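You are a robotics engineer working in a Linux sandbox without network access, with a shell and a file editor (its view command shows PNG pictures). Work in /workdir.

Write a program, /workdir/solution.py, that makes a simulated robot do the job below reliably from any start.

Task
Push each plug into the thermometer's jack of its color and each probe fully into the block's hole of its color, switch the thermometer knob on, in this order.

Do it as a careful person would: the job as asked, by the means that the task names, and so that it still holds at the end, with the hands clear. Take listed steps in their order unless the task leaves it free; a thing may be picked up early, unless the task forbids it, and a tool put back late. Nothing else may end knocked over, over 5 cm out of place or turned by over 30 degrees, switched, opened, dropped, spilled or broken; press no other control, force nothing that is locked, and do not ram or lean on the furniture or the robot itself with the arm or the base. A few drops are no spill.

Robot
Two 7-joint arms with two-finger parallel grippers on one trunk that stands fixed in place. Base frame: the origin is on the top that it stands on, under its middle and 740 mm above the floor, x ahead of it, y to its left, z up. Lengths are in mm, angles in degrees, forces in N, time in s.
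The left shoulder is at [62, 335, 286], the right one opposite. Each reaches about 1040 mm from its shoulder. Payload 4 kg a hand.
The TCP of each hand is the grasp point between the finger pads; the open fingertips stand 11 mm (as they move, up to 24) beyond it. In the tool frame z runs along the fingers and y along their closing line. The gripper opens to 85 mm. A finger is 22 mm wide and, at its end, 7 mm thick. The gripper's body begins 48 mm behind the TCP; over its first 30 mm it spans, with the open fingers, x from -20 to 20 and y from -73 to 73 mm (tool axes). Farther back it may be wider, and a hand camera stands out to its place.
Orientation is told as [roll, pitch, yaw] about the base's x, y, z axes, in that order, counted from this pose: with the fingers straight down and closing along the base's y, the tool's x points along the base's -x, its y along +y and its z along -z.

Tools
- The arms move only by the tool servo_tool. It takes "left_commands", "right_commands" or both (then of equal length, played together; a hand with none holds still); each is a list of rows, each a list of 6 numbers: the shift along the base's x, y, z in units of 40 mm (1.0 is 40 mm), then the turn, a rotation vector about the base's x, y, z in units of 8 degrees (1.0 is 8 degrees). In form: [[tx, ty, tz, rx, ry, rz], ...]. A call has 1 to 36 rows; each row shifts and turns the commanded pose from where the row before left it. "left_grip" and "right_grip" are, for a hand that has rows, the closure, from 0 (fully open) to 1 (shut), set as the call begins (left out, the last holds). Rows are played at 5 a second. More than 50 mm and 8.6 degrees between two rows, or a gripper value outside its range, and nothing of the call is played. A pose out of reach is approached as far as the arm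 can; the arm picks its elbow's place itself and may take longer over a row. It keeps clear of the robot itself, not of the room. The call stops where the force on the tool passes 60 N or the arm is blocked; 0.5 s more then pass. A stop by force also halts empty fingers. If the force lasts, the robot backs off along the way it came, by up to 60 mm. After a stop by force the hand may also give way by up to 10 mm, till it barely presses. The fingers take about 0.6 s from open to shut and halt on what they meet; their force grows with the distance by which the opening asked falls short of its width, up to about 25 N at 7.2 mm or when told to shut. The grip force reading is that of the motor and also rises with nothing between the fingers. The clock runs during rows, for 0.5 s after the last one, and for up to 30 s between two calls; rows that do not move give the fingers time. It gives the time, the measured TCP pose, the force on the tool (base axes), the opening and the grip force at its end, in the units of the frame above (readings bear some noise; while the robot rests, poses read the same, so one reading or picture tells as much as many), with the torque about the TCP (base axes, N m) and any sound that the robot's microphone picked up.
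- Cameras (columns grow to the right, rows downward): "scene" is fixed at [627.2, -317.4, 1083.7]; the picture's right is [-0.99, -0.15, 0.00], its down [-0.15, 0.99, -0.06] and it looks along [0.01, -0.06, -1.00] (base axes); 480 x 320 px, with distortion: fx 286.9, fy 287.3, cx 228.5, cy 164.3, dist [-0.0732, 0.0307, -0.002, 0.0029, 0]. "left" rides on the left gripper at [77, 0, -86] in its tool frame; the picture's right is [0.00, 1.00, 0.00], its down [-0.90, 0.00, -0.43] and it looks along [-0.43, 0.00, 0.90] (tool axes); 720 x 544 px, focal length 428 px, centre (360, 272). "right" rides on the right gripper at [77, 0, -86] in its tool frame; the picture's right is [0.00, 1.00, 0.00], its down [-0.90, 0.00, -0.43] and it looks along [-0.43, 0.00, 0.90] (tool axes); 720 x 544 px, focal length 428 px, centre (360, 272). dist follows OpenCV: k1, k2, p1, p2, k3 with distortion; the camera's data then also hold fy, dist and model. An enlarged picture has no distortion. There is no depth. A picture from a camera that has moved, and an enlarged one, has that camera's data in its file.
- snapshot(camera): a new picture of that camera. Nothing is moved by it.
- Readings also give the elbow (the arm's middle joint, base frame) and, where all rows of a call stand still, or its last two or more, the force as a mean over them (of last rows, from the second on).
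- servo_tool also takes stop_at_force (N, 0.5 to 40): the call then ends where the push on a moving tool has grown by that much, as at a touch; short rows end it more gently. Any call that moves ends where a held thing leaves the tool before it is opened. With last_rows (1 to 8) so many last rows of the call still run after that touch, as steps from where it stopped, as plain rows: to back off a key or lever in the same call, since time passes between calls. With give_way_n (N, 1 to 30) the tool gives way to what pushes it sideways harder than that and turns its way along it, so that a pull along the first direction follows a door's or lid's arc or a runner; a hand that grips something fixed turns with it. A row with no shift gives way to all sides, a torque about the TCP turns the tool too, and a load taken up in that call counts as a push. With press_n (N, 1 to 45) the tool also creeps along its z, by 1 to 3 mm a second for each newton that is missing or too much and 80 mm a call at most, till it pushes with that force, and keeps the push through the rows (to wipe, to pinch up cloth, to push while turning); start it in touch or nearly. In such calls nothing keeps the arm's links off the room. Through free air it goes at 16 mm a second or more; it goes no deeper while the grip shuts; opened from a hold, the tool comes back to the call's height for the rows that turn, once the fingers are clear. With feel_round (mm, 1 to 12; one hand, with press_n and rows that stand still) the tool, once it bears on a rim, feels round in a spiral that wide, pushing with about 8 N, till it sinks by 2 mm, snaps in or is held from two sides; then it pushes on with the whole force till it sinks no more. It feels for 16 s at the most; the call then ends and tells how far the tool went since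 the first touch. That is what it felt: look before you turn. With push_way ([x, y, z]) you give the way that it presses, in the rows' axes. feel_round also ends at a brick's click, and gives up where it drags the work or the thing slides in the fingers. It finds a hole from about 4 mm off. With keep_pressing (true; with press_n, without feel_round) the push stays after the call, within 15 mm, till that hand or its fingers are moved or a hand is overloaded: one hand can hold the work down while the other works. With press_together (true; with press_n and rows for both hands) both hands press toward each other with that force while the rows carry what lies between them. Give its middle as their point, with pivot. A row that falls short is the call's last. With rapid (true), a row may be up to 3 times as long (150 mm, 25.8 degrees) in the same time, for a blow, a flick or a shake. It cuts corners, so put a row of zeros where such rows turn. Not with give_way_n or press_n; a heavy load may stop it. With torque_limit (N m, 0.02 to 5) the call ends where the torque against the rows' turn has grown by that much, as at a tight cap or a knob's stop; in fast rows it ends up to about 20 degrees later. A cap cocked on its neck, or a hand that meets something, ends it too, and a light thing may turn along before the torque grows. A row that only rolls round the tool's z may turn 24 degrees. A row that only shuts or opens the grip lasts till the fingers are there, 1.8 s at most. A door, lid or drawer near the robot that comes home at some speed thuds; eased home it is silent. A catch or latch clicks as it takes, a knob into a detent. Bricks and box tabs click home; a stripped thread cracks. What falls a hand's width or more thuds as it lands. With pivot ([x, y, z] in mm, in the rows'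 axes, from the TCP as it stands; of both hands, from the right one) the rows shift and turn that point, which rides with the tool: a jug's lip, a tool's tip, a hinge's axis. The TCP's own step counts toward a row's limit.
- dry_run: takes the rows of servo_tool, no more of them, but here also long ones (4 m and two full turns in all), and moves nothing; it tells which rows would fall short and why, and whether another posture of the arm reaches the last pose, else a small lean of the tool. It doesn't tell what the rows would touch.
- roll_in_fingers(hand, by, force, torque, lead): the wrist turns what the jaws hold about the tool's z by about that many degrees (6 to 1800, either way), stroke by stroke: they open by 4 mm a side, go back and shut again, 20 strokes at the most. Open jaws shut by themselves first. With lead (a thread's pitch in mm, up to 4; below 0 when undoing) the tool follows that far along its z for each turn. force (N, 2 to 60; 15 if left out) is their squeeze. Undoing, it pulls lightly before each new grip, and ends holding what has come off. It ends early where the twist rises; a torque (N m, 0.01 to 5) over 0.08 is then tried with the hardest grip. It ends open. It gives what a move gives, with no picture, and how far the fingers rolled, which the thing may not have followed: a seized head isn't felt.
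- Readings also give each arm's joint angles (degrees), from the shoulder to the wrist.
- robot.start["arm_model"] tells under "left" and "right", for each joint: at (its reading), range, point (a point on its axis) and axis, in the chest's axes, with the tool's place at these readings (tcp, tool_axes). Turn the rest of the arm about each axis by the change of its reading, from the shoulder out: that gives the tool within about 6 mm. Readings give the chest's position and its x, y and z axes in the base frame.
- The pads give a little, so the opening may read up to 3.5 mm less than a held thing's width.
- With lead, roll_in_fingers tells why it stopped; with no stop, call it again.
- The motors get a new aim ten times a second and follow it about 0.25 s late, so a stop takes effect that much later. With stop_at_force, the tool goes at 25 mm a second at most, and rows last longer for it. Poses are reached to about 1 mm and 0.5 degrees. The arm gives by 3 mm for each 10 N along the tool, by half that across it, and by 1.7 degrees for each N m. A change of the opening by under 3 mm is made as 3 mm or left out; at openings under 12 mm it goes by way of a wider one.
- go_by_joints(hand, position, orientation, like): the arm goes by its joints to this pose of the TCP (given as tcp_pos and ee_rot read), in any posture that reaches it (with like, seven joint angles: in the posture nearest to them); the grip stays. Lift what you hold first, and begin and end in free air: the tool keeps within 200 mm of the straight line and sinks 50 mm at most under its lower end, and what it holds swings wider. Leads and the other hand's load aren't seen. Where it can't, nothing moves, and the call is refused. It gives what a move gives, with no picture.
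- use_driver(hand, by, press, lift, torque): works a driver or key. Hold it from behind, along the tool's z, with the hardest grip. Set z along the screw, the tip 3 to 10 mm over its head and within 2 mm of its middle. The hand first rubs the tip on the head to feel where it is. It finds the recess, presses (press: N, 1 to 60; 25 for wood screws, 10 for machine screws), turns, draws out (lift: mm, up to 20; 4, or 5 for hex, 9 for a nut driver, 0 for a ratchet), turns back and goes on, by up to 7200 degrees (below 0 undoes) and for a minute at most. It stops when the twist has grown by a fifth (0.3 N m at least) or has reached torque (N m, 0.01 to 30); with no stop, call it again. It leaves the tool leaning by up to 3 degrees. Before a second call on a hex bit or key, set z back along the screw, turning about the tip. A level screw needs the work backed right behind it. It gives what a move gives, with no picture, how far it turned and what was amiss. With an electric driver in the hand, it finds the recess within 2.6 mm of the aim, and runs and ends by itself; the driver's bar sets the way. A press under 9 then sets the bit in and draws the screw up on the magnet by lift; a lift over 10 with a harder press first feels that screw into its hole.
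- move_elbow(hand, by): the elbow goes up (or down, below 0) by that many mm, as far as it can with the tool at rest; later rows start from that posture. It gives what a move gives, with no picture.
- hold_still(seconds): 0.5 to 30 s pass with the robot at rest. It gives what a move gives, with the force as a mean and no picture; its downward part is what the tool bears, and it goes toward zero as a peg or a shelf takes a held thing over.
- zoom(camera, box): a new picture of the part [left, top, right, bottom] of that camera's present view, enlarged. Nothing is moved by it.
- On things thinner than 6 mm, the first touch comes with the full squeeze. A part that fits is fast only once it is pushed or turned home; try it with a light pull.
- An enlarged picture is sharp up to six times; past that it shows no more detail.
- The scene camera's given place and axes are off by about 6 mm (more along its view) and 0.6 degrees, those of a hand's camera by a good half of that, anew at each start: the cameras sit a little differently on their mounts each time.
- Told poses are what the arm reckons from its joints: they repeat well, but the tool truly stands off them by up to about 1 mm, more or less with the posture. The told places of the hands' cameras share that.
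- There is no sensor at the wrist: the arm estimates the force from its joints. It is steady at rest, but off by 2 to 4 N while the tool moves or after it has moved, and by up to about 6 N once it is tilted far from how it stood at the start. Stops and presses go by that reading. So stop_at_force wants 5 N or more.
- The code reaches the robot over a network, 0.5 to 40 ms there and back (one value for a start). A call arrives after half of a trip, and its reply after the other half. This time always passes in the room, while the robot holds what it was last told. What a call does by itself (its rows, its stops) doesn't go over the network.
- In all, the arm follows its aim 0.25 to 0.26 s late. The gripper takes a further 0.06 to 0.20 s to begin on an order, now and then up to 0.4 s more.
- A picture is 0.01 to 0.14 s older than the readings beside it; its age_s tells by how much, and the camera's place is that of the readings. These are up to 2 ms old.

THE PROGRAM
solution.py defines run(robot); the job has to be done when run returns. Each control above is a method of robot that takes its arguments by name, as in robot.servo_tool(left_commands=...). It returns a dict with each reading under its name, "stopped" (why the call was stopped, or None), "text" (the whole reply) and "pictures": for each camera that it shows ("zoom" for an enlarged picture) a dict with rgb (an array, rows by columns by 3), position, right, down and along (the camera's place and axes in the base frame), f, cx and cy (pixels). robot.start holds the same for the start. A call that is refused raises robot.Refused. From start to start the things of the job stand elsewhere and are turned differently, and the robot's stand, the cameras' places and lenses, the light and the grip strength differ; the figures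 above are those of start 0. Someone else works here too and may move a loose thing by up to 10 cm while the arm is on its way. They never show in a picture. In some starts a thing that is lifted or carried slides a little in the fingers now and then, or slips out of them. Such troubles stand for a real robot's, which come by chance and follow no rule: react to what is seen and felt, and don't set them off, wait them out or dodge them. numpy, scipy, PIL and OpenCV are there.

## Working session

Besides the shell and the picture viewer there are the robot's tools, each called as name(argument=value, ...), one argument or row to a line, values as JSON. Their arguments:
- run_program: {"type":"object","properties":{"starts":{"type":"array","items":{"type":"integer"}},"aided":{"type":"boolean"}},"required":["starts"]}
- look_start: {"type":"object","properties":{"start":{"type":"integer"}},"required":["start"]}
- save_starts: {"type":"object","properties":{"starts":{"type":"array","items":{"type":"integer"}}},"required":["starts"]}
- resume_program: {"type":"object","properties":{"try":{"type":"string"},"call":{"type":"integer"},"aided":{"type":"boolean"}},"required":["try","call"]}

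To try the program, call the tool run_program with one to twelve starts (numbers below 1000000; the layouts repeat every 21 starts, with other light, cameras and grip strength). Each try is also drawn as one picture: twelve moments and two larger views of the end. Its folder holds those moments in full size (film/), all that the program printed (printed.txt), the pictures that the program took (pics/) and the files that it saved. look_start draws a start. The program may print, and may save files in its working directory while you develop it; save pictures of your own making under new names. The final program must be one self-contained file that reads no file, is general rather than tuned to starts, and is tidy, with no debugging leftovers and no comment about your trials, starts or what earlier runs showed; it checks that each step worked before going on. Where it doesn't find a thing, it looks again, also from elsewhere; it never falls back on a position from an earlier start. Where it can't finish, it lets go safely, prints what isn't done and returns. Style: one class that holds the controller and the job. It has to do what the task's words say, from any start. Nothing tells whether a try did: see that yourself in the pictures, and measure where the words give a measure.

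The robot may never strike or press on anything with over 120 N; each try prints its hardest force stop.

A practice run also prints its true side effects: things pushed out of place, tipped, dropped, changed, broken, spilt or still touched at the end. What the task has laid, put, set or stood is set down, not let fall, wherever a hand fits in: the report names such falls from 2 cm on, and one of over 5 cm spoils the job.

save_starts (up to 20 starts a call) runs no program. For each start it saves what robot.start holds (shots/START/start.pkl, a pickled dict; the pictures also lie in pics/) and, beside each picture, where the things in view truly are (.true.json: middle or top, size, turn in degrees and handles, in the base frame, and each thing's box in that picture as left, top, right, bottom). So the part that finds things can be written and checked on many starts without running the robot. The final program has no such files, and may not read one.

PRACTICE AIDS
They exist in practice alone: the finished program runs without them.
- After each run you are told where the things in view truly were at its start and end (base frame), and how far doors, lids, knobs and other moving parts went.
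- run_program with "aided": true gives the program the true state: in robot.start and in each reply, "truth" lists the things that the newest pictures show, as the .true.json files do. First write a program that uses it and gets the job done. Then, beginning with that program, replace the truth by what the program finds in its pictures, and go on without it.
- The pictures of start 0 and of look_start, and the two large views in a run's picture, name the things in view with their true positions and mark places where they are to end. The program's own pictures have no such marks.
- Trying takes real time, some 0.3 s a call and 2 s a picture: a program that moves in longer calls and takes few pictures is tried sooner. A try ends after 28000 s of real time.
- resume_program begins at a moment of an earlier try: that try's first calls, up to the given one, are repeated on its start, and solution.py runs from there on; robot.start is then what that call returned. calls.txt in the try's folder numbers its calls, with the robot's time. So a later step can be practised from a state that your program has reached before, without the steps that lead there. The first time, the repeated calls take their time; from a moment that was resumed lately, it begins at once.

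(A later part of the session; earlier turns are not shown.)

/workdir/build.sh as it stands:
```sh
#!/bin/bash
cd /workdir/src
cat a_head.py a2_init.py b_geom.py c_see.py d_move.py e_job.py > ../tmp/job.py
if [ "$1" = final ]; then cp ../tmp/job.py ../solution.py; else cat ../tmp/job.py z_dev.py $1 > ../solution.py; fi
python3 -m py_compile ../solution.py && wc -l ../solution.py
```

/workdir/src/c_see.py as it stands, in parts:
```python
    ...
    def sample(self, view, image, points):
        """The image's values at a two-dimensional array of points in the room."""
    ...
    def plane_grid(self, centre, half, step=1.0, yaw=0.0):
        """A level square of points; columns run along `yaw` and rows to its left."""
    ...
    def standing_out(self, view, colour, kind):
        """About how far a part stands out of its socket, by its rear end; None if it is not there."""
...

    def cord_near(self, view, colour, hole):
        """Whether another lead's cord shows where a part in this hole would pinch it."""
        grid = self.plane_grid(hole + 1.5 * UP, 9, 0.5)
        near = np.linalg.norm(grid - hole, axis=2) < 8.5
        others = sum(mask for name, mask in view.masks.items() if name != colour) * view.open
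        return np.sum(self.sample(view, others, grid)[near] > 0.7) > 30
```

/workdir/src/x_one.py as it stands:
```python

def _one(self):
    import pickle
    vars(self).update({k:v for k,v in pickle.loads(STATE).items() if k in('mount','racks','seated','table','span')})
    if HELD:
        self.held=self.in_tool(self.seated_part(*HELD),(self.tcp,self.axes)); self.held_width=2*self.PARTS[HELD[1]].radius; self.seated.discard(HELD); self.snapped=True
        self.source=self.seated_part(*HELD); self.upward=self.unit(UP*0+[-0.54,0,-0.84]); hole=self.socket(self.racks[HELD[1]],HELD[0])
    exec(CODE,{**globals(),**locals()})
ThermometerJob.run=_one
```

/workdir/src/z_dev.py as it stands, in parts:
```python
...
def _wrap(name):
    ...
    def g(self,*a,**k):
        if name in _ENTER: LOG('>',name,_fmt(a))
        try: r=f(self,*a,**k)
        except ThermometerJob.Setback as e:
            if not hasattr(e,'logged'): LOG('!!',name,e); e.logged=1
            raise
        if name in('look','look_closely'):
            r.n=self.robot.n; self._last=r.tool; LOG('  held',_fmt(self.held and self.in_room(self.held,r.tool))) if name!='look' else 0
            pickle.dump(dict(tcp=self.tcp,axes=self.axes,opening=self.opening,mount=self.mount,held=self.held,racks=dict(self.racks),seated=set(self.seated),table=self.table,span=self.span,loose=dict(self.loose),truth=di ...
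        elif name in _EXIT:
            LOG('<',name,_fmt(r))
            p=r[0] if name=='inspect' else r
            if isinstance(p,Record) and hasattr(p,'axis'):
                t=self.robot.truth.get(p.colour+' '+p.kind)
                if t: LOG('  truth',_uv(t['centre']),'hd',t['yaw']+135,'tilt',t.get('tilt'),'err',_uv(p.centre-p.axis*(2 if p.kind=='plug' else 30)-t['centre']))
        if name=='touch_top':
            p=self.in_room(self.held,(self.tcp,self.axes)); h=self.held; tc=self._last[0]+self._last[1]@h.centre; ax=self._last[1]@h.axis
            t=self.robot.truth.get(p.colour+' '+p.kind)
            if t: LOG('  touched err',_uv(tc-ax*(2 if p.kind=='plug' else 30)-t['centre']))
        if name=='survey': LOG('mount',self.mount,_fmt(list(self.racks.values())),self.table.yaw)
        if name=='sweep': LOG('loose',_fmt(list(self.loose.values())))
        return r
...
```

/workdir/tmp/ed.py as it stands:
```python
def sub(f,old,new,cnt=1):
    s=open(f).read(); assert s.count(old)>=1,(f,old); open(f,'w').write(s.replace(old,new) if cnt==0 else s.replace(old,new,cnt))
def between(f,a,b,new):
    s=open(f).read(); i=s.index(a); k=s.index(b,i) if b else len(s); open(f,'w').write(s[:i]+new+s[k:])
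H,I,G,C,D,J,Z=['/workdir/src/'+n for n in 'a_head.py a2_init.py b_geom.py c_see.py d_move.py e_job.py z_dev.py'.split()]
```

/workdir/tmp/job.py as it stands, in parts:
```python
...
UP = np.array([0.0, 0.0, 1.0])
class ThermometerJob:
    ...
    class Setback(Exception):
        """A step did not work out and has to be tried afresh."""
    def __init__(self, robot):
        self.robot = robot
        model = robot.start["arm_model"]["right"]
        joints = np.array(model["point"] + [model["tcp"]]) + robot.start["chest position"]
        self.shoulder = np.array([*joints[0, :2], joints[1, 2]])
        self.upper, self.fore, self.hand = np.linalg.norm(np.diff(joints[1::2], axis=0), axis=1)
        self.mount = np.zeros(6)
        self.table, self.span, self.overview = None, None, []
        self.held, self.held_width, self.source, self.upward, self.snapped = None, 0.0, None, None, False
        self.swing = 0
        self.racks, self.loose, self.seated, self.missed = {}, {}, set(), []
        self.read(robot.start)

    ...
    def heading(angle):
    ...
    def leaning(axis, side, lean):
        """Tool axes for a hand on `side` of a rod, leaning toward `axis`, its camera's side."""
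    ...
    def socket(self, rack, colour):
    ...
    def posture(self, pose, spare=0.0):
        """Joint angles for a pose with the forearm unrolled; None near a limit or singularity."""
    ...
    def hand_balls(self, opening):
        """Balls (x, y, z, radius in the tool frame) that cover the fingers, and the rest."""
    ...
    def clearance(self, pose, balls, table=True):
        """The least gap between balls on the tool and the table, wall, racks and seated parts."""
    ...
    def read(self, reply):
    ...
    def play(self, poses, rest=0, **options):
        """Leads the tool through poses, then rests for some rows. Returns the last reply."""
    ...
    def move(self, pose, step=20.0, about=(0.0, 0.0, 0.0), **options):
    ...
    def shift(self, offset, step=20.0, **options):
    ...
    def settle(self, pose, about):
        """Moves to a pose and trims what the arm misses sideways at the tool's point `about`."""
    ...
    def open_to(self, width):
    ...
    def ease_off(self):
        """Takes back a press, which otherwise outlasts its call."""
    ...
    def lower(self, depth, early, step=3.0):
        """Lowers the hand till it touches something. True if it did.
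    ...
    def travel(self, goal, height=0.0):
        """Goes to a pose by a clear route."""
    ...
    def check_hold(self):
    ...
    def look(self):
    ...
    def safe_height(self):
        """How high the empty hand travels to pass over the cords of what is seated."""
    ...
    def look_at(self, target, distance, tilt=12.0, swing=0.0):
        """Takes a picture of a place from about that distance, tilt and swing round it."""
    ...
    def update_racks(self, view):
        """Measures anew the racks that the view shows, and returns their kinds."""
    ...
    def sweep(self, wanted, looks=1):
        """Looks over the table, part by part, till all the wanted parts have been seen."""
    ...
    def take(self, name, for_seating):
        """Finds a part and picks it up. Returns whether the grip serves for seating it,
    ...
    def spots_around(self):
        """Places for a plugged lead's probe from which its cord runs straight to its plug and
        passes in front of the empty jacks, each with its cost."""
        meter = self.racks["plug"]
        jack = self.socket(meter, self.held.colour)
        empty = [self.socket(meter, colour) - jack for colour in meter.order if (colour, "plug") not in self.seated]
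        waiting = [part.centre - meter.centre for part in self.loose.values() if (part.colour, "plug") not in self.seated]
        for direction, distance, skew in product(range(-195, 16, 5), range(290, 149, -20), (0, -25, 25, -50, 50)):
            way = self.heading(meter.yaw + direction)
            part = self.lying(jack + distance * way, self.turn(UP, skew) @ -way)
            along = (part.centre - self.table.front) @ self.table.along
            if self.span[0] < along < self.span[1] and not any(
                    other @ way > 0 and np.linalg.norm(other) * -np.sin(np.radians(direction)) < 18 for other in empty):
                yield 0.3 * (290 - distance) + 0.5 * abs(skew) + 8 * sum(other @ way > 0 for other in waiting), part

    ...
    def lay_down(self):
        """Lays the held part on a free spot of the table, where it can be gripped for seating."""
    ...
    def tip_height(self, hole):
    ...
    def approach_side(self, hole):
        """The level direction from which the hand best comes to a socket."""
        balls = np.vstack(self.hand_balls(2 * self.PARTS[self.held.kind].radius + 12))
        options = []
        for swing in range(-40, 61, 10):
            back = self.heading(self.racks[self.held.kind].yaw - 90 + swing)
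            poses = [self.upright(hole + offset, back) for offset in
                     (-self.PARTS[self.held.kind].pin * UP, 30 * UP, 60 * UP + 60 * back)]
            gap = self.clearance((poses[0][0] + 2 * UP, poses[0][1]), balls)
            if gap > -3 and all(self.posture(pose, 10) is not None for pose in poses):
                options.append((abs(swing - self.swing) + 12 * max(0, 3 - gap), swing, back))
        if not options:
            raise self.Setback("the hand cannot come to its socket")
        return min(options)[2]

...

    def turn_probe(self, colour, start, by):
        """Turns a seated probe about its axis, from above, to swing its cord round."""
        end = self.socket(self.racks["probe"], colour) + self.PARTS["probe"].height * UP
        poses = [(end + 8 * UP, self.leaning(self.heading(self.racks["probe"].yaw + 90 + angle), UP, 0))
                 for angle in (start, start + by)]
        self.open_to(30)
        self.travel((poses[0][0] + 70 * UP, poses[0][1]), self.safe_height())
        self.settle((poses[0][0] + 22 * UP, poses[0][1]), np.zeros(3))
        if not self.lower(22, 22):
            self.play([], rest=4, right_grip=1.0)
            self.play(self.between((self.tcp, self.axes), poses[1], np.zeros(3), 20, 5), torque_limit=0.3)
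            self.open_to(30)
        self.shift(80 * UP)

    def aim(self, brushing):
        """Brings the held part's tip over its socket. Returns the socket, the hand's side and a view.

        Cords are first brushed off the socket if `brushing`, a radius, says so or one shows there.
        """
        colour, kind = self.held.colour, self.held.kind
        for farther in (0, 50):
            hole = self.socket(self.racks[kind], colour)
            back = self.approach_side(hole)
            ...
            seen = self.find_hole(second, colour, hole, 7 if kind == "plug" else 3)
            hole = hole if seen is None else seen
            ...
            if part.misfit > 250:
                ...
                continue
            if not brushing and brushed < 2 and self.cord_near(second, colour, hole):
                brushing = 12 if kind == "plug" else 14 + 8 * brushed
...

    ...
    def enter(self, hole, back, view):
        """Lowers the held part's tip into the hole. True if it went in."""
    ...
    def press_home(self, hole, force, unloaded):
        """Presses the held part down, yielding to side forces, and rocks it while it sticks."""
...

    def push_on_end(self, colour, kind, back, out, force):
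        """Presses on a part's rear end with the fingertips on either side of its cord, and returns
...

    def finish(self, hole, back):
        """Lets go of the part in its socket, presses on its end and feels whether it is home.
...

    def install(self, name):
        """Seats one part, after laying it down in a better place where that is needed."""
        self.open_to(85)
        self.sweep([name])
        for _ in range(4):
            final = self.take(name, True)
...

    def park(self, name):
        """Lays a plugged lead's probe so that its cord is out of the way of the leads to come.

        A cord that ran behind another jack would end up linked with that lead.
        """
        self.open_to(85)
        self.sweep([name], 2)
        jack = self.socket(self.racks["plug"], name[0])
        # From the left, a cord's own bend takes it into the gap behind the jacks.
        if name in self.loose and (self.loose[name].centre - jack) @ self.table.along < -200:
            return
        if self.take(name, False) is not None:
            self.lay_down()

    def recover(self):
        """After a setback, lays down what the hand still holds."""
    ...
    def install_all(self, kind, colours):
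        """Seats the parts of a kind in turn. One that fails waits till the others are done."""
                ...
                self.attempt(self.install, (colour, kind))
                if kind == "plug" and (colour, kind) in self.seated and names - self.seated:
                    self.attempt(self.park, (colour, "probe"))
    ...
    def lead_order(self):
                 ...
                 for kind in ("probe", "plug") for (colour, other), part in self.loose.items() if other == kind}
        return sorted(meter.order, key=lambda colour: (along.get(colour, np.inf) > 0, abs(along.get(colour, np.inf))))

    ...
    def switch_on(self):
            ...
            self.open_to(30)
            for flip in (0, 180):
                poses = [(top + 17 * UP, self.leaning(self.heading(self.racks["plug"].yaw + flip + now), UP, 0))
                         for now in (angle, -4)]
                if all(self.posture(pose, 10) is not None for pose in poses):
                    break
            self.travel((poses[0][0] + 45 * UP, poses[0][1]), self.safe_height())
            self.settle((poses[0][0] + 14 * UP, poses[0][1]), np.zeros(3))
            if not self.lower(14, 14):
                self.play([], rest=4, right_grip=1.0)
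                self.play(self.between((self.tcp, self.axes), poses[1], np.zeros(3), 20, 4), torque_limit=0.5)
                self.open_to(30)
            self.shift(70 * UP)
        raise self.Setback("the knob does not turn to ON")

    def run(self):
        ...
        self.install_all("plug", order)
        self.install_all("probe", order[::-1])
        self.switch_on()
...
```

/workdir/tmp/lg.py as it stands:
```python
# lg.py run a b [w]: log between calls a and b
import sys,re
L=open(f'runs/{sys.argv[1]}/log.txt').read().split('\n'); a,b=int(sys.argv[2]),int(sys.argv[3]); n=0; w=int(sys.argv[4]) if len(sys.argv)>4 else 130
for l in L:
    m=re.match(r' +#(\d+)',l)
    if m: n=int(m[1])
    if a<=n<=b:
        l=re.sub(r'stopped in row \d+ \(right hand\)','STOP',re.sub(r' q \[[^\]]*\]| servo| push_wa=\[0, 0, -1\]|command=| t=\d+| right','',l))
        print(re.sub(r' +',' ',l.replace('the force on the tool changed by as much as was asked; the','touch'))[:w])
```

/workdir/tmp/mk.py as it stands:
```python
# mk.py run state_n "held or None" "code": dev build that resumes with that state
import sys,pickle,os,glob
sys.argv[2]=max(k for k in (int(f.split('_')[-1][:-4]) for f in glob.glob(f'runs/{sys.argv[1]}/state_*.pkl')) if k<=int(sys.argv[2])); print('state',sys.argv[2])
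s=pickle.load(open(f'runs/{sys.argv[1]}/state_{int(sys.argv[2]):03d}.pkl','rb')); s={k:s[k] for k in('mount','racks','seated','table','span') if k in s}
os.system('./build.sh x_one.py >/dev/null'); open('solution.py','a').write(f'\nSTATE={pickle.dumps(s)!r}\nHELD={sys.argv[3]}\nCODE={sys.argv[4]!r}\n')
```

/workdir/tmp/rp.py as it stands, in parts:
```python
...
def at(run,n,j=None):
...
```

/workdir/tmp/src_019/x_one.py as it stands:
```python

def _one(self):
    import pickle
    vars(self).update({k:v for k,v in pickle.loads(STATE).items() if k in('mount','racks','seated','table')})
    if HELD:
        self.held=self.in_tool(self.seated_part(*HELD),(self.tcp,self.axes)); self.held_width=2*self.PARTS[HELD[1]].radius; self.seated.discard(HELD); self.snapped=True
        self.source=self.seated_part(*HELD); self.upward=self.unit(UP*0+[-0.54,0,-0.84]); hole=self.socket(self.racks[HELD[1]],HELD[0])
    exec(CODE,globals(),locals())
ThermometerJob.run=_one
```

View /workdir/tmp/a.png

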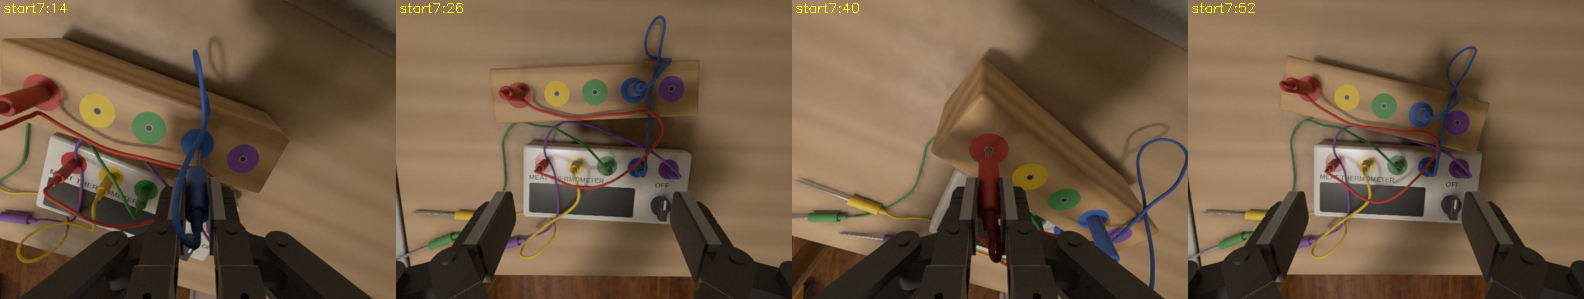

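```bash
cd /workdir && python3 tmp/mk.py 028_start7 114 None "
self.seated|={('blue','probe'),('red','probe')}
for colour in ('blue','red'):
    end = self.socket(self.racks['probe'], colour) + self.PARTS['probe'].height * UP
    ax=lambda angle: self.leaning(self.heading(self.racks['probe'].yaw + 90 + angle), UP, 0)
    self.open_to(30)
    self.travel((end+78*UP, ax(0)), self.safe_height())
    self.settle((end+26*UP, ax(0)), np.zeros(3))
    self.lower(22,22)
    self.play([], rest=4, right_grip=1.0)
    p=self.tcp.copy()
    for k in range(14):
        self.move((p+(k+2)*UP,ax(0)))
        r=self.play([(self.tcp, self.turn(self.axes[:,2],a)@self.axes) for a in (20,40,20,0,-20,-40,-20,0)*2],rest=2)
        if k%3==2 or 'pop' in r['text']: self.look()
        if 'pop' in r['text']: break
    self.shift(30*UP,4); self.look()
    for k in range(3): self.play([],rest=10,press_n=14,push_way=[0,0,-1])
    self.ease_off()
    self.open_to(30); self.shift(80*UP); self.look()
"
```

```text
state 114
```

resume_program(
  try="028_start7",
  call=531,
  aided=true,
)

```text
start 7: the program ran to its end; ended at 1110 s after 92 calls; force stops 0; side effects: none; picture: runs/030_start7/film.png
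truly, at the start (base frame, mm): red lead middle [890.0, -477.0, 2.0]; red plug middle [813.0, -578.0, 6.0], turned -47.0 degrees; red probe middle [758.0, -569.0, 7.0], turned -47.0 degrees; yellow lead middle [881.0, -359.0, 2.0]; yellow plug middle [809.0, -457.0, 6.0], turned -48.0 degrees; yellow probe middle [756.0, -448.0, 7.0], turned -48.0 degrees; green lead middle [538.0, -36.0, 2.0]; green plug middle [505.0, -158.0, 6.0], turned -25.0 degrees; green probe middle [452.0, -171.0, 7.0], turned -25.0 degrees; blue lead middle [916.0, -542.0, 2.0]; blue plug middle [854.0, -652.0, 6.0], turned -39.0 degrees; blue probe middle [799.0, -651.0, 7.0], turned -39.0 degrees; purple lead middle [573.0, -157.0, 2.0]; purple plug middle [508.0, -266.0, 6.0], turned -40.0 degrees; purple probe middle [454.0, -265.0, 7.0], turned -40.0 degrees; thermometer knob middle [653.0, -453.0, 43.0], turned to 0.0 degrees (shut 0.0, open 90.0)
truly, at the end (base frame, mm): red lead middle [654.0, -307.0, 105.0]; red plug middle [581.0, -298.0, 49.0], turned -60.0 degrees; red probe middle [632.0, -224.0, 83.0], turned -125.0 degrees; yellow lead middle [524.0, -351.0, 48.0]; yellow plug middle [609.0, -329.0, 46.0], turned -59.0 degrees; yellow probe middle [408.0, -251.0, 7.0], turned -139.0 degrees; green lead middle [552.0, -277.0, 31.0]; green plug middle [638.0, -360.0, 46.0], turned -51.0 degrees; green probe middle [337.0, -259.0, 7.0], turned -112.0 degrees; blue lead middle [733.0, -306.0, 89.0]; blue plug middle [666.0, -391.0, 46.0], turned -38.0 degrees; blue probe middle [723.0, -310.0, 90.0], turned -30.0 degrees; purple lead middle [607.0, -340.0, 50.0]; purple plug middle [694.0, -422.0, 46.0], turned -43.0 degrees; purple probe middle [409.0, -333.0, 6.0],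 turned -115.0 degrees; thermometer knob middle [651.0, -453.0, 43.0], turned to 0.0 degrees (shut 0.0, open 90.0)
truly, parts that move: thermometer knob turns from 0 (shut) to 90 (open) degrees: 0 at the start, 0 to 0 on the way, 0 at the end
real 460 s
```

```bash
cd /workdir && python3 tmp/lg.py 030_start7 5 120 150 | grep -v '^[<>]' | grep -v '^ #[0-9]* 1 \[' | cut -c1-80 | sed 's/ w 13.7//' | paste - - ; python3 tmp/t60.py 030_start7
```

```text
 #5 4 grip=1.0 [731.6 291.8 121.9] F [ 0.7 -0.4 1.4] 	 #7 18 [731.4 291.3 123.8] F [ 0.9 -0.2 1.5] 
 #9 18 [732.1 292.2 124.8] F [-0.8 -0.5 0.8] 	 #11 18 [731.5 291.5 126.1] F [ 2.3 -0.2 0.5] 
 #12 snapshot	 #14 18 [731.7 291.9 127. ] F [ 1.7 -0.4 0.5] 
 #16 18 [731.6 291.8 127.8] F [0.4 0.3 0.4] 	 #18 18 [731.5 291.5 128.7] F [-0.6 -1. 0.4] 
 #19 snapshot	 #21 18 [731.6 291.5 130.1] F [ 1.1 -0.9 -0.4] 
 #23 18 [731.5 291.8 131. ] F [ 1.3 -2.4 0.7] 	 #25 18 [731.5 292.4 131.9] F [ 1.8 -1.8 1.7] 
 #26 snapshot	 #28 18 [731.9 291.3 132.8] F [ 0.3 -0.5 1.6] 
 #30 18 [731.3 291.5 134. ] F [ 2.5 -0.8 0.6] 	 #32 18 [731.6 291.6 134.7] F [ 1.9 -1.5 1.4] 
 #33 snapshot	 #35 18 [731.8 292. 136. ] F [ 0.7 -1.1 0.2] 
 #37 18 [731.4 292.1 136.9] F [ 2. -1.8 1.7] 	 #38 8 [731.7 291.9 167.2] F [ 0.5 0.2 -7.6] 
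 #39 snapshot	 #40 10 press_n=14 [732.8 292. 142.2] F [ 1.6 -1.6 -0.9] 
 #41 10 press_n=14 [732.8 292. 142.2] F [ 2.5 -3. 5.5] 	 #42 10 press_n=14 [732.8 292. 142.2] F [ 2.4 -3.1 5.5] 
 #43 6 press_n=4 [731.2 291.5 143.4] F [ 2.3 -1.6 -2.1] 	 #44 3 grip=0.65 [731.4 292. 142.9] F [ 0.9 -1.4 0.4] w 30.0 
 #45 4 [730.9 292.2 222.7] F [-0.8 -1.1 0.8] w 30.0 	 #46 snapshot
 #47 3 grip=0.65 [731.4 292.1 222.8] F [-1. -0.9 1.1] w 30.0 	 #48 7 [605.6 286.4 197.5] F [-0.4 -0.8 1. ] w 30.0 
 #49 4 [606. 285.8 144.8] F [ 0.6 -1.1 2.6] w 30.0 	 #50 8 stop_at=6 [606.4 285.7 122.2] F [ 1.3 -1.3 2.2] w 30.0 
 #51 4 grip=1.0 [605.8 285.8 122.3] F [-0.3 -1.3 2.5] 	 #53 18 [606.2 285. 124. ] F [ 2.3 -1.4 -0.8] 
 #55 18 [606. 286.2 125.4] F [ 1.6 -1.2 1.4] 	 #57 18 [605.9 285.5 126.1] F [ 1.6 -0.5 -0.3] 
 #58 snapshot	 #60 18 [605.5 286.2 127.3] F [ 1.8 -2.1 0.5] 
 #62 18 [605.6 286.2 128.4] F [ 0.2 -2.1 -0.3] 	 #64 18 [605.9 285.3 129.2] F [ 0. -0. -0.8] w 13.3 
 #65 snapshot	 #67 18 [606.2 285.7 130.4] F [ 0.1 -1.1 -0.2] w 13.3 
 #69 18 [605.9 285.7 131. ] F [ 0.9 -1.4 -2.4] w 13.3 	 #71 18 [605.4 286.2 132.6] F [ 0.5 -2. -0.9] w 13.3 
 #72 snapshot	 #74 18 [605.8 285.8 133.3] F [ 2.3 -2.2 -0.1] w 13.3 
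 #76 18 [606.1 285.3 134.2] F [ 0.9 -0.7 -0.4] w 13.3 	 #78 18 [605.8 286.3 135.4] F [ 1.1 -1.3 -0.4] w 13.3 
 #79 snapshot	 #81 18 [605.7 285.4 136.1] F [ 0.4 -0.6 -0.5] w 13.3 
 #83 18 [606.3 285.8 137.5] F [ 1.4 -0.6 -1.6] w 13.3 	 #84 8 [605.8 286.7 168.8] F [-0. 1. -7.8] w 14.4 
 #85 snapshot	 #86 10 press_n=14 [606.2 286.7 139.1] F [-0.7 0.3 -3. ] 
 #87 10 press_n=14 [606.1 286.7 139.1] F [-1.2 -0.1 5.8] 	 #88 10 press_n=14 [606.1 287. 138.8] F [-1.3 -0.8 6. ] w 13.3 
 #89 6 press_n=4 [606.3 286. 140.9] F [ 0.6 -0.4 -1.9] w 13.3 	 #90 3 grip=0.65 [606.6 285.8 141. ] F [0.4 0.4 0.9] w 30.0 
 #91 4 [606. 286. 220.7] F [0.8 0.5 0.7] w 30.4 	 #92 snapshot
	
red probe 12:z70/-129 39:z92/-130 46:z70/-130 58:z73/-127 65:z76/-126 72:z79/-126 79:z81/-125 85:z114/-125 92:z83/-125
blue probe 12:z74/-26 19:z77/-27 26:z79/-28 33:z82/-29 39:z115/-29 46:z90/-29 72:z90/-30 79:z90/-29 85:z108/-30 92:z90/-30
```

```bash
cd /workdir && cp -r src tmp/src_030 && cat > tmp/e34.py <<'E'
from ed import *
between(J,"    def turn_probe(self","    def aim(self",'')
sub(I,"        self.swing = 0\n","")
sub(I,"self.racks, self.loose, self.seated, self.missed = {}, {}, set(), []","self.racks, self.loose, self.seated, self.missed, self.from_right = {}, {}, set(), [], set()")
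sub(J,'''        """The level direction from which the hand best comes to a socket."""
''','''        """The level direction from which the hand best comes to a socket.

        A cord falls away from the hand. One that is not held aside in the gap between the racks
        would fall across its own hole, unless the hand comes at a slant.
        """
        slant = -35 if self.held.colour in self.from_right else 0
''')
sub(J,"for swing in range(-40, 61, 10):\n            back","for swing in range(-40, 61, 5):\n            back")
sub(J,"abs(swing - self.swing)","abs(swing - slant)")
sub(J,"self.cord_near(second, colour, hole):","self.cord_near(second, colour, hole, 8.5):")
between(C,"    def cord_near(self",None,'''    def cord_near(self, view, colour, hole, radius):
        """The colour of another lead's cord that shows within a radius of a hole; None if none."""
        grid = self.plane_grid(hole + 1.5 * UP, radius + 0.5, 0.5)
        near = grid[np.linalg.norm(grid - hole, axis=2) < radius][None]
        count, other = max((np.sum(self.sample(view, mask * view.open, near) > 0.7), name)
                           for name, mask in view.masks.items() if name != colour)
        return other if count > 30 else None

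''')
between(J,"    def finish(self","    def install(self",'''    def finish(self, back):
        """Lets go of the part in its socket, presses on its end and feels whether it is home."""
        name = colour, kind = self.held.colour, self.held.kind
        self.held = None
        self.seated.add(name)
        self.open_to(self.held_width + 13)
        self.shift(10 * UP)
        self.shift(-45 * self.axes[:, 2])
        beside = self.tcp, self.axes
        for turn in (0, -110, -110, 150):
            if turn:
                self.free_cord(name, turn)
                self.travel(beside, self.safe_height())
            for force in (10 if self.snapped and not turn else 20, 25, 40):
                view = self.look()
                self.update_racks(view)
                seen = self.standing_out(view, colour, kind)
                if seen is None and not self.snapped:
                    self.seated.remove(name)
                    raise self.Setback("it did not stay in its socket")
                out = self.push_on_end(colour, kind, back, max(seen or 0, 2), force)
                if out is not None and out < 1.4:
                    return
        self.proud.add(name)

    def draw_out(self, hole, unloaded):
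        """Lifts the held part off its socket. False if it is so far in that the rack comes along."""
        self.ease_off()
        while self.tip_height(hole) < 25:
            low = self.tcp[2]
            self.shift((8 if self.tip_height(hole) < 0 else 28 - self.tip_height(hole)) * UP, 4)
            self.check_hold()
            if self.tip_height(hole) < 0 and self.force[2] < unloaded[2] - 4.5 or self.tcp[2] < low + 1:
                self.shift((low - self.tcp[2]) * UP, 3, stop_at_force=20)
                return False
        return True

    def seat(self):
        """Stands the held part over its socket, pushes it home and lets go of it."""
        colour, kind = self.held.colour, self.held.kind
        for brushing in (0, 0, 12, 12) if kind == "plug" else (0, 16, 22, 28):
            hole, back, view = self.aim(brushing)
            self.snapped, unloaded = False, self.force
            if self.enter(hole, back, view):
                self.press_home(hole, 16, unloaded)
                out = 0 if self.snapped else self.standing_out(self.look(), colour, kind)
                if out is not None and out < min(self.PARTS[kind].pin - 4, 40):
                    return self.finish(back)
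            if not self.draw_out(hole, unloaded):
                return self.finish(back)
        raise self.Setback("it does not go home")

    # ------------------------------------------------------------------ cords in the way

    def reach_down(self, pose):
        """Brings the hand straight down to a pose and grips there. False if it meets something."""
        self.open_to(30)
        self.travel((pose[0] + 60 * UP, pose[1]), self.safe_height())
        self.settle((pose[0] + 22 * UP, pose[1]), np.zeros(3))
        if self.lower(22, 22):
            return False
        self.play([], rest=4, right_grip=1.0)
        return True

    def wring(self, count, rise, **options):
        """Twists what the hand grips to and fro, rising a little each time.

        A socket holds harder than its rack weighs, but a part slides in it while it turns.
        """
        self.play([(self.tcp + stroke * rise * UP, self.turn(self.axes[:, 2], angle) @ self.axes)
                   for stroke in range(1, count + 1) for angle in (0, 20, 0, -20, 0)], **options)

    def turn_part(self, name, turn, lift=0):
        """Turns a seated part about its axis, which swings its cord round. With `lift` it is
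        raised so far before that, and pressed back in if it was turned."""
        rack = self.racks[name[1]]
        end = self.socket(rack, name[0]) + (self.PARTS[name[1]].height + 4) * UP
        first, last = (self.leaning(self.heading(rack.yaw + 90 + share * turn), UP, 0) for share in (-0.5, 0.5))
        if self.reach_down((end, first)):
            if lift:
                self.wring(round(lift / 1.5), 1.5)
            self.move((self.tcp, last))
            if lift and turn:
                self.wring(7, 0, press_n=12, push_way=[0, 0, -1])
                self.ease_off()
            self.open_to(30)
        self.shift(80 * UP)

    def cord_over(self, name):
        """Looks down on a socket. Returns the colour of another lead's cord that passes over it."""
        self.open_to(85)
        view = self.look_at(self.socket(self.racks[name[1]], name[0]), 240, 0)
        self.update_racks(view)
        return self.cord_near(view, name[0], self.socket(self.racks[name[1]], name[0]), 12)

    def clear_socket(self, name):
        """Turns aside the seated parts whose cords arch over a socket."""
        colour, kind = name
        order = self.racks[kind].order
        for _ in range(3):
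            other = any(kind in part for part in self.seated) and self.cord_over(name)
            if (other, kind) not in self.seated:
                return
            self.turn_part((other, kind), -80 if kind == "plug" or order.index(other) < order.index(colour) else 80)

    def free_cord(self, name, turn):
        """Raises a part off a cord that it pinches, and swings that cord away."""
        if self.cord_over(name):
            self.turn_part(name, 0, 8 if name[1] == "plug" else 15)
            self.clear_socket(name)
        else:
            self.turn_part(name, turn, 6 if name[1] == "plug" else 45)

    # ------------------------------------------------------------------ the leads

''')
sub(J,'''        self.open_to(85)
        self.sweep([name])
        for _ in range(4):''','''        self.clear_socket(name)
        self.open_to(85)
        self.sweep([name])
        for _ in range(4):''')
between(J,"    def park(self","    def recover(self",'''    def park(self, name):
        """Lays a plugged lead's probe in front if its cord passes behind an empty jack, where
        the two leads would end up linked."""
        self.open_to(85)
        self.sweep([name], 2)
        meter, view = self.racks["plug"], self.overview[0]
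        strip = np.outer(np.arange(-15, 150), self.heading(meter.yaw + 90))[None] + 10 * UP
        if any(self.sample(view, view.masks[name[0]], self.socket(meter, colour) + strip).max() > 0.5
               for colour in meter.order if (colour, "plug") not in self.seated) and self.take(name, False) is not None:
            self.lay_down()

''')
sub(J,'''if kind == "plug" and (colour, kind) in self.seated and names - self.seated:''','''if kind == "plug" and colour in self.from_right and (colour, kind) in self.seated and names - self.seated:''')
sub(J,'''        return sorted(meter.order, key=lambda colour: (along.get(colour, np.inf) > 0, abs(along.get(colour, np.inf))))''',
'''        self.from_right = {colour for colour in meter.order if along.get(colour, np.inf) > 0}
        return sorted(meter.order, key=lambda colour: (colour in self.from_right, abs(along.get(colour, np.inf))))''')
sub(J,'''self.install_all("probe", order[::-1])''','''# The cords from the left lie between the racks, and have to come out before others span that gap.
        self.install_all("probe", sorted(order[::-1], key=lambda colour: colour in self.from_right))''')
sub(J,'''        waiting = [part.centre - meter.centre for part in self.loose.values() if (part.colour, "plug") not in self.seated]
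''','''        side = 1 if self.held.colour in self.from_right else -1
''')
sub(J,'''0.5 * abs(skew) + 8 * sum(other @ way > 0 for other in waiting), part''','''0.5 * abs(skew) + 150 * max(0, 0.3 - side * way @ self.table.along), part''')
between(J,'''            self.open_to(30)
            for flip in (0, 180):''','''        raise self.Setback("the knob does not''','''            for flip in (0, 180):
                poses = [(top + 17 * UP, self.leaning(self.heading(self.racks["plug"].yaw + flip + now), UP, 0))
                         for now in (angle, -4)]
                if all(self.posture(pose, 10) is not None for pose in poses):
                    break
            if self.reach_down(poses[0]):
                self.play(self.between((self.tcp, self.axes), poses[1], np.zeros(3), 20, 4), torque_limit=0.5)
                self.open_to(30)
            self.shift(70 * UP)
''')
sub(I,"self.racks, self.loose, self.seated, self.missed, self.from_right = {}, {}, set(), [], set()","self.racks, self.loose, self.missed = {}, {}, []\n        self.seated, self.proud, self.from_right = set(), set(), set()")
sub(Z,"turn_probe","turn_part free_cord clear_socket")
sub(Z,"span=self.span,","span=self.span,from_right=set(self.from_right),")
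E
cd tmp && python3 e34.py && cd .. && sed -i "s/'table','span')/'table','span','from_right')/" tmp/mk.py src/x_one.py && cat tmp/ev2.py && ./build.sh x_order.py && python3 -c "import solution" && cat src/x_order.py; grep -n "def sample" -A8 src/c_see.py
```

```text
# ev2.py run...: terse per-step events
import sys,re
for run in sys.argv[1:]:
  L=open(f'runs/{run}/log.txt').read().split('\n'); n=0; o=[run]
  for l in L:
    m=re.match(r' +#(\d+)',l)
    if m: n=int(m[1])
    l=re.sub(r' +',' ',l)
    if 'heard' in l: o.append(l.split('heard: ')[1])
    if m:=re.match(r'> (install|park) \(\((\w+),(\w+)',l): o.append('\n%d %s %s%s'%(n,m[2],m[3],' park' if m[1]=='park' else ''))
    if m:=re.match(r'> let_go \(<\w+ \w+ c=\[ ?(\d+)\S* +(\d+).*hd=(\S+)',l): o.append('%d lay(%s,%s,%s)'%(n,*m.groups()))
    if m:=re.match(r'> (brush|draw_out|seat|tow|switch)',l): o.append('%d %s'%(n,m[1]))
    if m:=re.match(r'< standing_out (\S+)',l): o.append('out=%s'%m[1].replace('.00','').replace('.50','.5'))
    if m:=re.match(r'< push_on_end (\S+)',l): o.append('felt=%s'%m[1][:-1])
    if m:=re.match(r'< find_point (.*)',l): o.append('pt=%s'%(','.join(m[1].strip('[]').split()[:2])))
    if l.startswith('< enter False') or l.startswith('!!'): o.append('%d %s'%(n,l))
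    if 'feel_ro' in l: o.append('feel')
  print(' '.join(o))
1572 ../solution.py

_run0=ThermometerJob.run
def _run(self):
    _run0(self); self.look_at(self.table_point(0,230),330,10)
ThermometerJob.run=_run
49:    def sample(self, view, image, points):
50-        """The image's values at a two-dimensional array of points in the room."""
51-        pixels = np.clip(self.project(view, points), -9, 9999).astype(np.float32)
52-        return cv2.remap(image, pixels[..., 0], pixels[..., 1], cv2.INTER_LINEAR)
53-
54-    def plane_grid(self, centre, half, step=1.0, yaw=0.0):
55-        """A level square of points; columns run along `yaw` and rows to its left."""
56-        span = np.arange(-half, half + step / 2, step)
57-        return (centre + span[None, :, None] * self.heading(yaw)
```

```bash
cd /workdir && python3 - <<'E'
s=open('tmp/ev2.py').read()
s=s.replace("    if 'feel_ro' in l","    if m:=re.match(r'> (turn_part|free_cord) \\(\\((\\w+),\\w+\\),(.*)\\)',l): o.append('%d %s(%s,%s)'%(n,m[1][:4],m[2],m[3]))\n    if 'feel_ro' in l")
open('tmp/ev2.py','w').write(s)
E
python3 tmp/mk.py 028_start7 76 None "
self.seated|={('blue','probe'),('red','probe')}; self.from_right={'red','yellow','blue'}
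self.free_cord(('blue','probe'),-110)
self.install_all('probe',['yellow']); self.switch_on(); self.go_home()
" ; sed -n 493p runs/028_start7/calls.txt
```

```text
state 76
493 838.7 s snapshot
```

resume_program(
  try="028_start7",
  call=493,
  aided=true,
)

```text
start 7: the program ran to its end; ended at 996 s after 88 calls; force stops 0; side effects: none; picture: runs/031_start7/film.png
truly, at the start (base frame, mm): red lead middle [890.0, -477.0, 2.0]; red plug middle [813.0, -578.0, 6.0], turned -47.0 degrees; red probe middle [758.0, -569.0, 7.0], turned -47.0 degrees; yellow lead middle [881.0, -359.0, 2.0]; yellow plug middle [809.0, -457.0, 6.0], turned -48.0 degrees; yellow probe middle [756.0, -448.0, 7.0], turned -48.0 degrees; green lead middle [538.0, -36.0, 2.0]; green plug middle [505.0, -158.0, 6.0], turned -25.0 degrees; green probe middle [452.0, -171.0, 7.0], turned -25.0 degrees; blue lead middle [916.0, -542.0, 2.0]; blue plug middle [854.0, -652.0, 6.0], turned -39.0 degrees; blue probe middle [799.0, -651.0, 7.0], turned -39.0 degrees; purple lead middle [573.0, -157.0, 2.0]; purple plug middle [508.0, -266.0, 6.0], turned -40.0 degrees; purple probe middle [454.0, -265.0, 7.0], turned -40.0 degrees; thermometer knob middle [653.0, -453.0, 43.0], turned to 0.0 degrees (shut 0.0, open 90.0)
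truly, at the end (base frame, mm): red lead middle [660.0, -306.0, 96.0]; red plug middle [588.0, -298.0, 49.0], turned -63.0 degrees; red probe middle [631.0, -224.0, 70.0], turned -132.0 degrees; yellow lead middle [658.0, -296.0, 101.0]; yellow plug middle [615.0, -331.0, 46.0], turned -62.0 degrees; yellow probe middle [662.0, -252.0, 70.0], turned -123.0 degrees; green lead middle [554.0, -280.0, 30.0]; green plug middle [642.0, -363.0, 46.0], turned -54.0 degrees; green probe middle [336.0, -259.0, 7.0], turned -112.0 degrees; blue lead middle [734.0, -306.0, 86.0]; blue plug middle [668.0, -396.0, 46.0], turned -42.0 degrees; blue probe middle [724.0, -309.0, 84.0], turned -27.0 degrees; purple lead middle [612.0, -342.0, 49.0]; purple plug middle [695.0, -428.0, 46.0], turned -46.0 degrees; purple probe middle [411.0, -333.0, 6.0], turned -114.0 degrees; thermometer knob middle [651.0, -457.0, 43.0], turned to 90.0 degrees (shut 0.0, open 90.0)
truly, parts that move: thermometer knob turns from 0 (shut) to 90 (open) degrees: 0 at the start, 0 to 90 on the way, 90 at the end
real 195 s
```

```bash
cd /workdir && python3 tmp/ev2.py 031_start7; python3 tmp/lg.py 031_start7 1 36 150 | cut -c1-100 | sed 's/ w 13.7//' | paste - - ; tail -5 runs/031_start7/log.txt | cut -c1-200
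```

```text
031_start7 0 free(blue,-110) 3 turn(blue,0,15) 
16 yellow probe 19 turn(red,-80) 44 seat pt=-0.1,-0.2 snap out=-1.5 felt=-1.4 73 switch
 #1 3 grip=0.0 [689.9 220. 236. ] F [ 0. -0.5 2.2] w 85.1 	 #2 5 [731. 240.4 216.3] F [-0.7 -0.8 2.3] w 85.1 
 #3 snapshot	< cord_near red
> turn_part ((blue,probe),0,15)	 #4 3 grip=0.65 [730.9 240.5 216.6] F [-0.8 -0.9 2.3] w 29.6 
 #5 7 [732.6 291.7 182.7] F [ 0.8 -1.3 1.5] w 29.6 	 #6 3 [731.4 291.8 145.1] F [-0.4 -1.6 1.7] w 29.6 
 #7 8 stop_at=6 [731.4 291.8 122.9] F [ 0.7 -1.3 1.9] w 29.6 	 #8 4 grip=1.0 [731.7 291.9 123.3] F [ 0.4 -1.6 1.9] 
 #9 36 [732.1 292.2 133. ] F [ 1.6 -0.8 -2.8] 	 #10 14 [731.7 291.9 137.3] F [-0.6 -1.1 -0.2] 
 #11 1 [731.9 291.9 137.3] F [ 0.2 -0.4 -1.8] 	 #12 3 grip=0.65 [732.1 292.2 137.8] F [ 0.4 -0.2 0. ] w 30.0 
 #13 4 [731.1 291.9 218.7] F [ 0.9 -0.2 0.9] w 30.0 	> clear_socket ((blue,probe))
 #14 3 grip=0.0 [731.1 291.9 218.4] F [ 0.9 -0.2 1.3] w 85.1 	 #15 6 [732.8 240.3 215.9] F [ 1.3 -1.1 1.9] w 85.1 
 #16 snapshot	< cord_near None
> install ((yellow,probe))	> clear_socket ((yellow,probe))
 #17 3 grip=0.0 [732.8 240.6 216. ] F [ 1.3 -1.1 1.9] w 85.1 	 #18 6 [648.6 238. 216.7] F [ 0.7 -0.3 1. ] w 85.1 
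 #19 snapshot	< cord_near red
> turn_part ((red,probe),-80)	 #20 3 grip=0.65 [648.7 238.2 216.6] F [ 0.7 -0.2 1. ] w 29.6 
 #21 10 [606.7 286.9 183.4] F [ 0.4 -0.9 0.8] w 29.6 	 #22 3 [605.7 287.7 145.7] F [1. 1.4 1.8] w 29.6 
 #23 8 stop_at=6 [605.9 287.6 122.8] F [0.4 1.3 2.4] w 29.6 	 #24 4 grip=1.0 [606.1 287.2 122.9] F [0.8 0.3 3.1] 
 #25 11 [605. 287.5 123. ] F [-1.3 -2.2 1.7] 	 #26 3 grip=0.65 [605.4 287.6 123. ] F [ 0.4 -1.3 1.7] w 30.0 
 #27 4 [605.8 287.1 202.6] F [ 0.8 -0.1 1. ] w 30.0 	 #28 3 grip=0.0 [605.6 287.4 202.9] F [ 0.7 -0.3 1.1] w 84.7 
 #29 9 [647.8 237.5 216.3] F [ 0.4 -0.5 1.7] w 84.7 	 #30 snapshot
< cord_near None	 #31 3 grip=0.0 [647.9 237.6 216.5] F [ 0.3 -0.5 1.7] w 84.7 
> sweep (((yellow,probe)))	 #32 9 [616.2 89.9 345.7] F [ 0.7 -1.3 1.5] w 84.7 
 #33 snapshot	loose (<yellow probe c=[499.5 108.8 7. ] hd=-5 sl=0 m=0.08>,<green probe c=[452. 66.5 7. ] hd=22 sl=
> inspect ((yellow,probe))	 #34 10 [529.7 44.2 145.4] F [-1.3 -0.8 2.2] w 84.7 
 #35 snapshot	< inspect (<yellow probe c=[498.4 107.9 7. ] hd=-5 sl=-0 m=0.10>,<view 35>)
 truth [466. 111. 7.] hd -4.0 tilt 90 err [ 2.5 -0.4 -0. ]	< choose_grip <grip 33 0 -7 r0 cost 9>
> hover (<yellow probe c=[498.4 107.9 7. ] hd=-5 sl=-0 m=0.10>,<view 35>,<grip 33 0 -7 r0 cost 9>)	 #36 3 grip=0.47 [529.7 44.2 145.3] F [-1.3 -1. 2.5] w 44.8 
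    #86 t=993 servo command=21 [782.7  67.2 148.7] q [-49  44 -32  86  -4  47  74] F [ 0.1 -0.9  1.5] w 85.1 
    #87 snapshot right
< find_knob ([784.9 135.6  53. ],2)
> go_home ()
    #88 t=996 servo command=13 [567.9  66.9 336.4] q [-20  12 -20  88   4  80  -4] F [ 0.7 -0.1  2.5] w 85.1 
```

```bash
cd /workdir && grep -n -A12 "> push_on_end" runs/031_start7/log.txt | sed 's/ \+/ /g' | cut -c1-150; grep -n "find_hole" runs/031_start7/log.txt; grep -n "def finger_reach" -A5 src/*.py; cat tmp/t53.py
```

```text
97:> push_on_end (yellow,probe,[-0.3 -1. 0. ],2,10)
98- #66 t=952 servo command=2 grip=0.88 [634. 244. 146.3] q [-57 74 -71 129 -12 -38 83] F [-0.4 -1.6 0.2] w 10.3 
99- #67 t=954 servo command=3 [643.4 277.3 146.6] q [-52 74 -70 124 -13 -37 82] F [-0.8 -2.5 0.5] w 10.3 
100- #68 t=955 servo command=6 stop_at=6 [644.3 278.5 138.4] q [-52 76 -70 124 -11 -38 82] F [-0.6 -2.2 1.8] w 10.3 stopped in row 6 (right hand): the
101- #69 t=958 servo command=12 press_n=10 push_wa=[0, 0, -1] [644.4 278.1 137.8] q [-52 76 -70 124 -11 -38 82] F [-0.9 -1.7 9. ] w 11.0 
102- #70 t=960 servo command=6 press_n=4 push_wa=[0, 0, -1] [644.4 278.1 138. ] q [-52 76 -70 124 -11 -38 82] F [-0.3 -0.9 5.2] w 11.0 
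103- #71 t=961 servo command=1 [643.8 276.5 141.1] q [-52 74 -70 124 -12 -37 81] F [-1.3 -3.2 1.1] w 10.3 
104- #72 t=962 servo command=3 grip=0.68 [643.8 277. 141.2] q [-52 74 -70 124 -12 -38 81] F [-1.4 -3.1 0.9] w 27.4 
105- #73 t=963 servo command=3 [631.3 238.6 171. ] q [-58 69 -72 130 -13 -36 79] F [-1.7 -1.6 1.2] w 27.4 
106-< push_on_end -1.43
107-> switch_on ()
108- #74 t=965 servo command=3 grip=0.0 [631.4 238.5 170.7] q [-58 69 -72 130 -14 -36 80] F [-1.9 -1.6 1.9] w 84.7 
109- #75 t=968 servo command=13 [781.4 67.1 150.3] q [-51 44 -35 86 -1 47 72] F [-1.2 -1.1 1. ] w 84.7 
70:< find_hole [648.4 289.3  80. ]
82:< find_hole [647.8 289.3  80. ]
src/c_see.py:34:    def finger_reach(opening):
src/c_see.py-35-        """How far the fingertips stand beyond the TCP."""
src/c_see.py-36-        return float(np.interp(opening, [12, 34, 60, 85], [24, 23.3, 19, 11]))
src/c_see.py-37-
src/c_see.py-38-    @staticmethod
src/c_see.py-39-    def mounted(view, mount):
from rp import *
for run in sys.argv[1:]:
  L=open(f'runs/{run}/log.txt').read().split('\n')
  for i,l in enumerate(L):
    if m:=re.match(r'> push_on_end \((\w+),(\w+)',l):
        k=next(k for k in range(i,i+14) if re.search('press_n=(20|30)',L[k]) or 'snapshot' in L[k])
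        n=next(int(re.match(r' +#(\d+)',x)[1]) for x in L[k:] if 'snapshot' in x)
        s=pickle.load(open(f'runs/{run}/state_{n:03d}.pkl','rb'))
        print(run,n,m[1],m[2],[re.sub(r' +',' ',re.sub(r'.*\] \[|.*=\d+ \[|\] q.*\] F| w .*','',x)) for x in L[k-1:k+2]],s['truth'][m[1]+' '+m[2]]['centre'][2])
```

```bash
cd /workdir && cat > tmp/t63.py <<'E'
from rp import *
j,v=at('031_start7',87); j.seated={(c,k) for c in j.COLOURS for k in ('plug','probe')}
corner=np.array([-11.,0,24]); balls=np.vstack(j.hand_balls(27))
for kind in ('plug','probe'):
  for colour in j.racks[kind].order:
    end=j.socket(j.racks[kind],colour)+j.PARTS[kind].height*UP; o=[]
    j.seated.discard((colour,kind))
    for swing in (-10,0,10,20,30,40):
        back=j.heading(j.racks[kind].yaw-90+swing)
        ls=[l for l in (6,10,14,18,22,26) if j.posture((end+7*UP-5*back-j.leaning(UP,back,l)@corner,j.leaning(UP,back,l)),6) is not None]
        ax=j.leaning(UP,back,ls[0] if ls else 30)
        o.append('%d:%s(%.0f)'%(swing,ls[:1],j.clearance((end-5*back-ax@corner,ax),balls)))
    j.seated.add((colour,kind)); print(kind,colour,*o)
E
PYTHONPATH=$PYTHONPATH:tmp python3 tmp/t63.py
```

```text
plug red -10:[18](15) 0:[14](15) 10:[10](13) 20:[6](7) 30:[6](1) 40:[6](-5)
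plug yellow -10:[14](12) 0:[14](15) 10:[10](13) 20:[6](7) 30:[6](1) 40:[6](-5)
plug green -10:[14](12) 0:[10](15) 10:[10](13) 20:[6](7) 30:[6](1) 40:[6](-5)
plug blue -10:[14](12) 0:[10](15) 10:[10](13) 20:[6](7) 30:[6](1) 40:[6](-3)
plug purple -10:[14](12) 0:[10](15) 10:[6](13) 20:[6](12) 30:[6](12) 40:[22](19)
probe red -10:[10](14) 0:[10](14) 10:[6](11) 20:[6](6) 30:[6](1) 40:[6](-4)
probe yellow -10:[10](11) 0:[6](14) 10:[6](11) 20:[6](6) 30:[6](1) 40:[6](-4)
probe green -10:[10](11) 0:[6](14) 10:[6](11) 20:[6](6) 30:[6](1) 40:[6](-4)
probe blue -10:[10](11) 0:[6](14) 10:[6](11) 20:[6](6) 30:[6](1) 40:[10](-3)
probe purple -10:[6](11) 0:[6](14) 10:[6](14) 20:[6](15) 30:[6](17) 40:[](16)
```

```bash
cd /workdir && cat > tmp/e35.py <<'E'
from ed import *
between(J,"    def push_on_end(self","    def draw_out(self",'''    def push_on_end(self, name, force):
        """Presses on a part's rear end with the fingertips on either side of its cord, and returns
        how far it then stands proud. Unlike a grip, this leaves it free to line up with its socket.
        """
        (colour, kind), corner = name, np.array([-11.0, 0.0, 24.0])
        size = self.PARTS[kind]
        end = self.socket(self.racks[kind], colour) + size.height * UP
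        for lean, swing in product((10, 14, 18, 26), (10, 0, 20, -10, 30)):
            back = self.heading(self.racks[kind].yaw - 90 + swing)
            axes = self.leaning(UP, back, lean)
            if self.posture((end + 5 * UP - axes @ corner, axes), 10) is not None:
                break
        self.travel((end + 40 * back + 22 * UP - axes @ corner, axes), self.tcp[2])
        view = self.look()
        self.update_racks(view)
        seen = self.standing_out(view, colour, kind)
        if seen is None and not self.snapped:
            self.seated.remove(name)
            raise self.Setback("it did not stay in its socket")
        end, gap = self.socket(self.racks[kind], colour) + size.height * UP, max(seen or 0, 2) + 5
        tcp = end + gap * UP - 5 * back - axes @ corner
        self.move((tcp + 35 * back, axes), right_grip=1 - (1.3 * size.radius + 1.4) / 85)
        self.settle((tcp, axes), corner)
        out = None
        if self.lower(gap + 10, 2):
            self.play([], rest=12, press_n=force, push_way=[0, 0, -1])
            self.ease_off()
            out = (self.tcp + self.axes @ corner - end)[2] if self.opening < 2 * size.radius - 0.7 else None
        self.shift(5 * UP)
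        self.open_to(2 * size.radius + 13)
        self.shift(-45 * self.axes[:, 2] + 10 * UP)
        return out

    def finish(self):
        """Lets go of the part in its socket, presses it home and frees a cord that it pinches."""
        name, self.held = (self.held.colour, self.held.kind), None
        self.seated.add(name)
        self.open_to(self.held_width + 13)
        self.shift(10 * UP)
        self.shift(-45 * self.axes[:, 2])
        for turn in (0, -110, -110, 150):
            if turn:
                self.free_cord(name, turn)
            for force in (10 if self.snapped and not turn else 20, 25, 40):
                out = self.push_on_end(name, force)
                if out is not None and out < 1.4:
                    return
        self.proud.add(name)

''')
sub(J,"self.finish(back)","self.finish()",0)
E
cd tmp && python3 e35.py && cd .. && ./build.sh x_order.py && python3 -c "import solution"
```

```text
1575 ../solution.py
```

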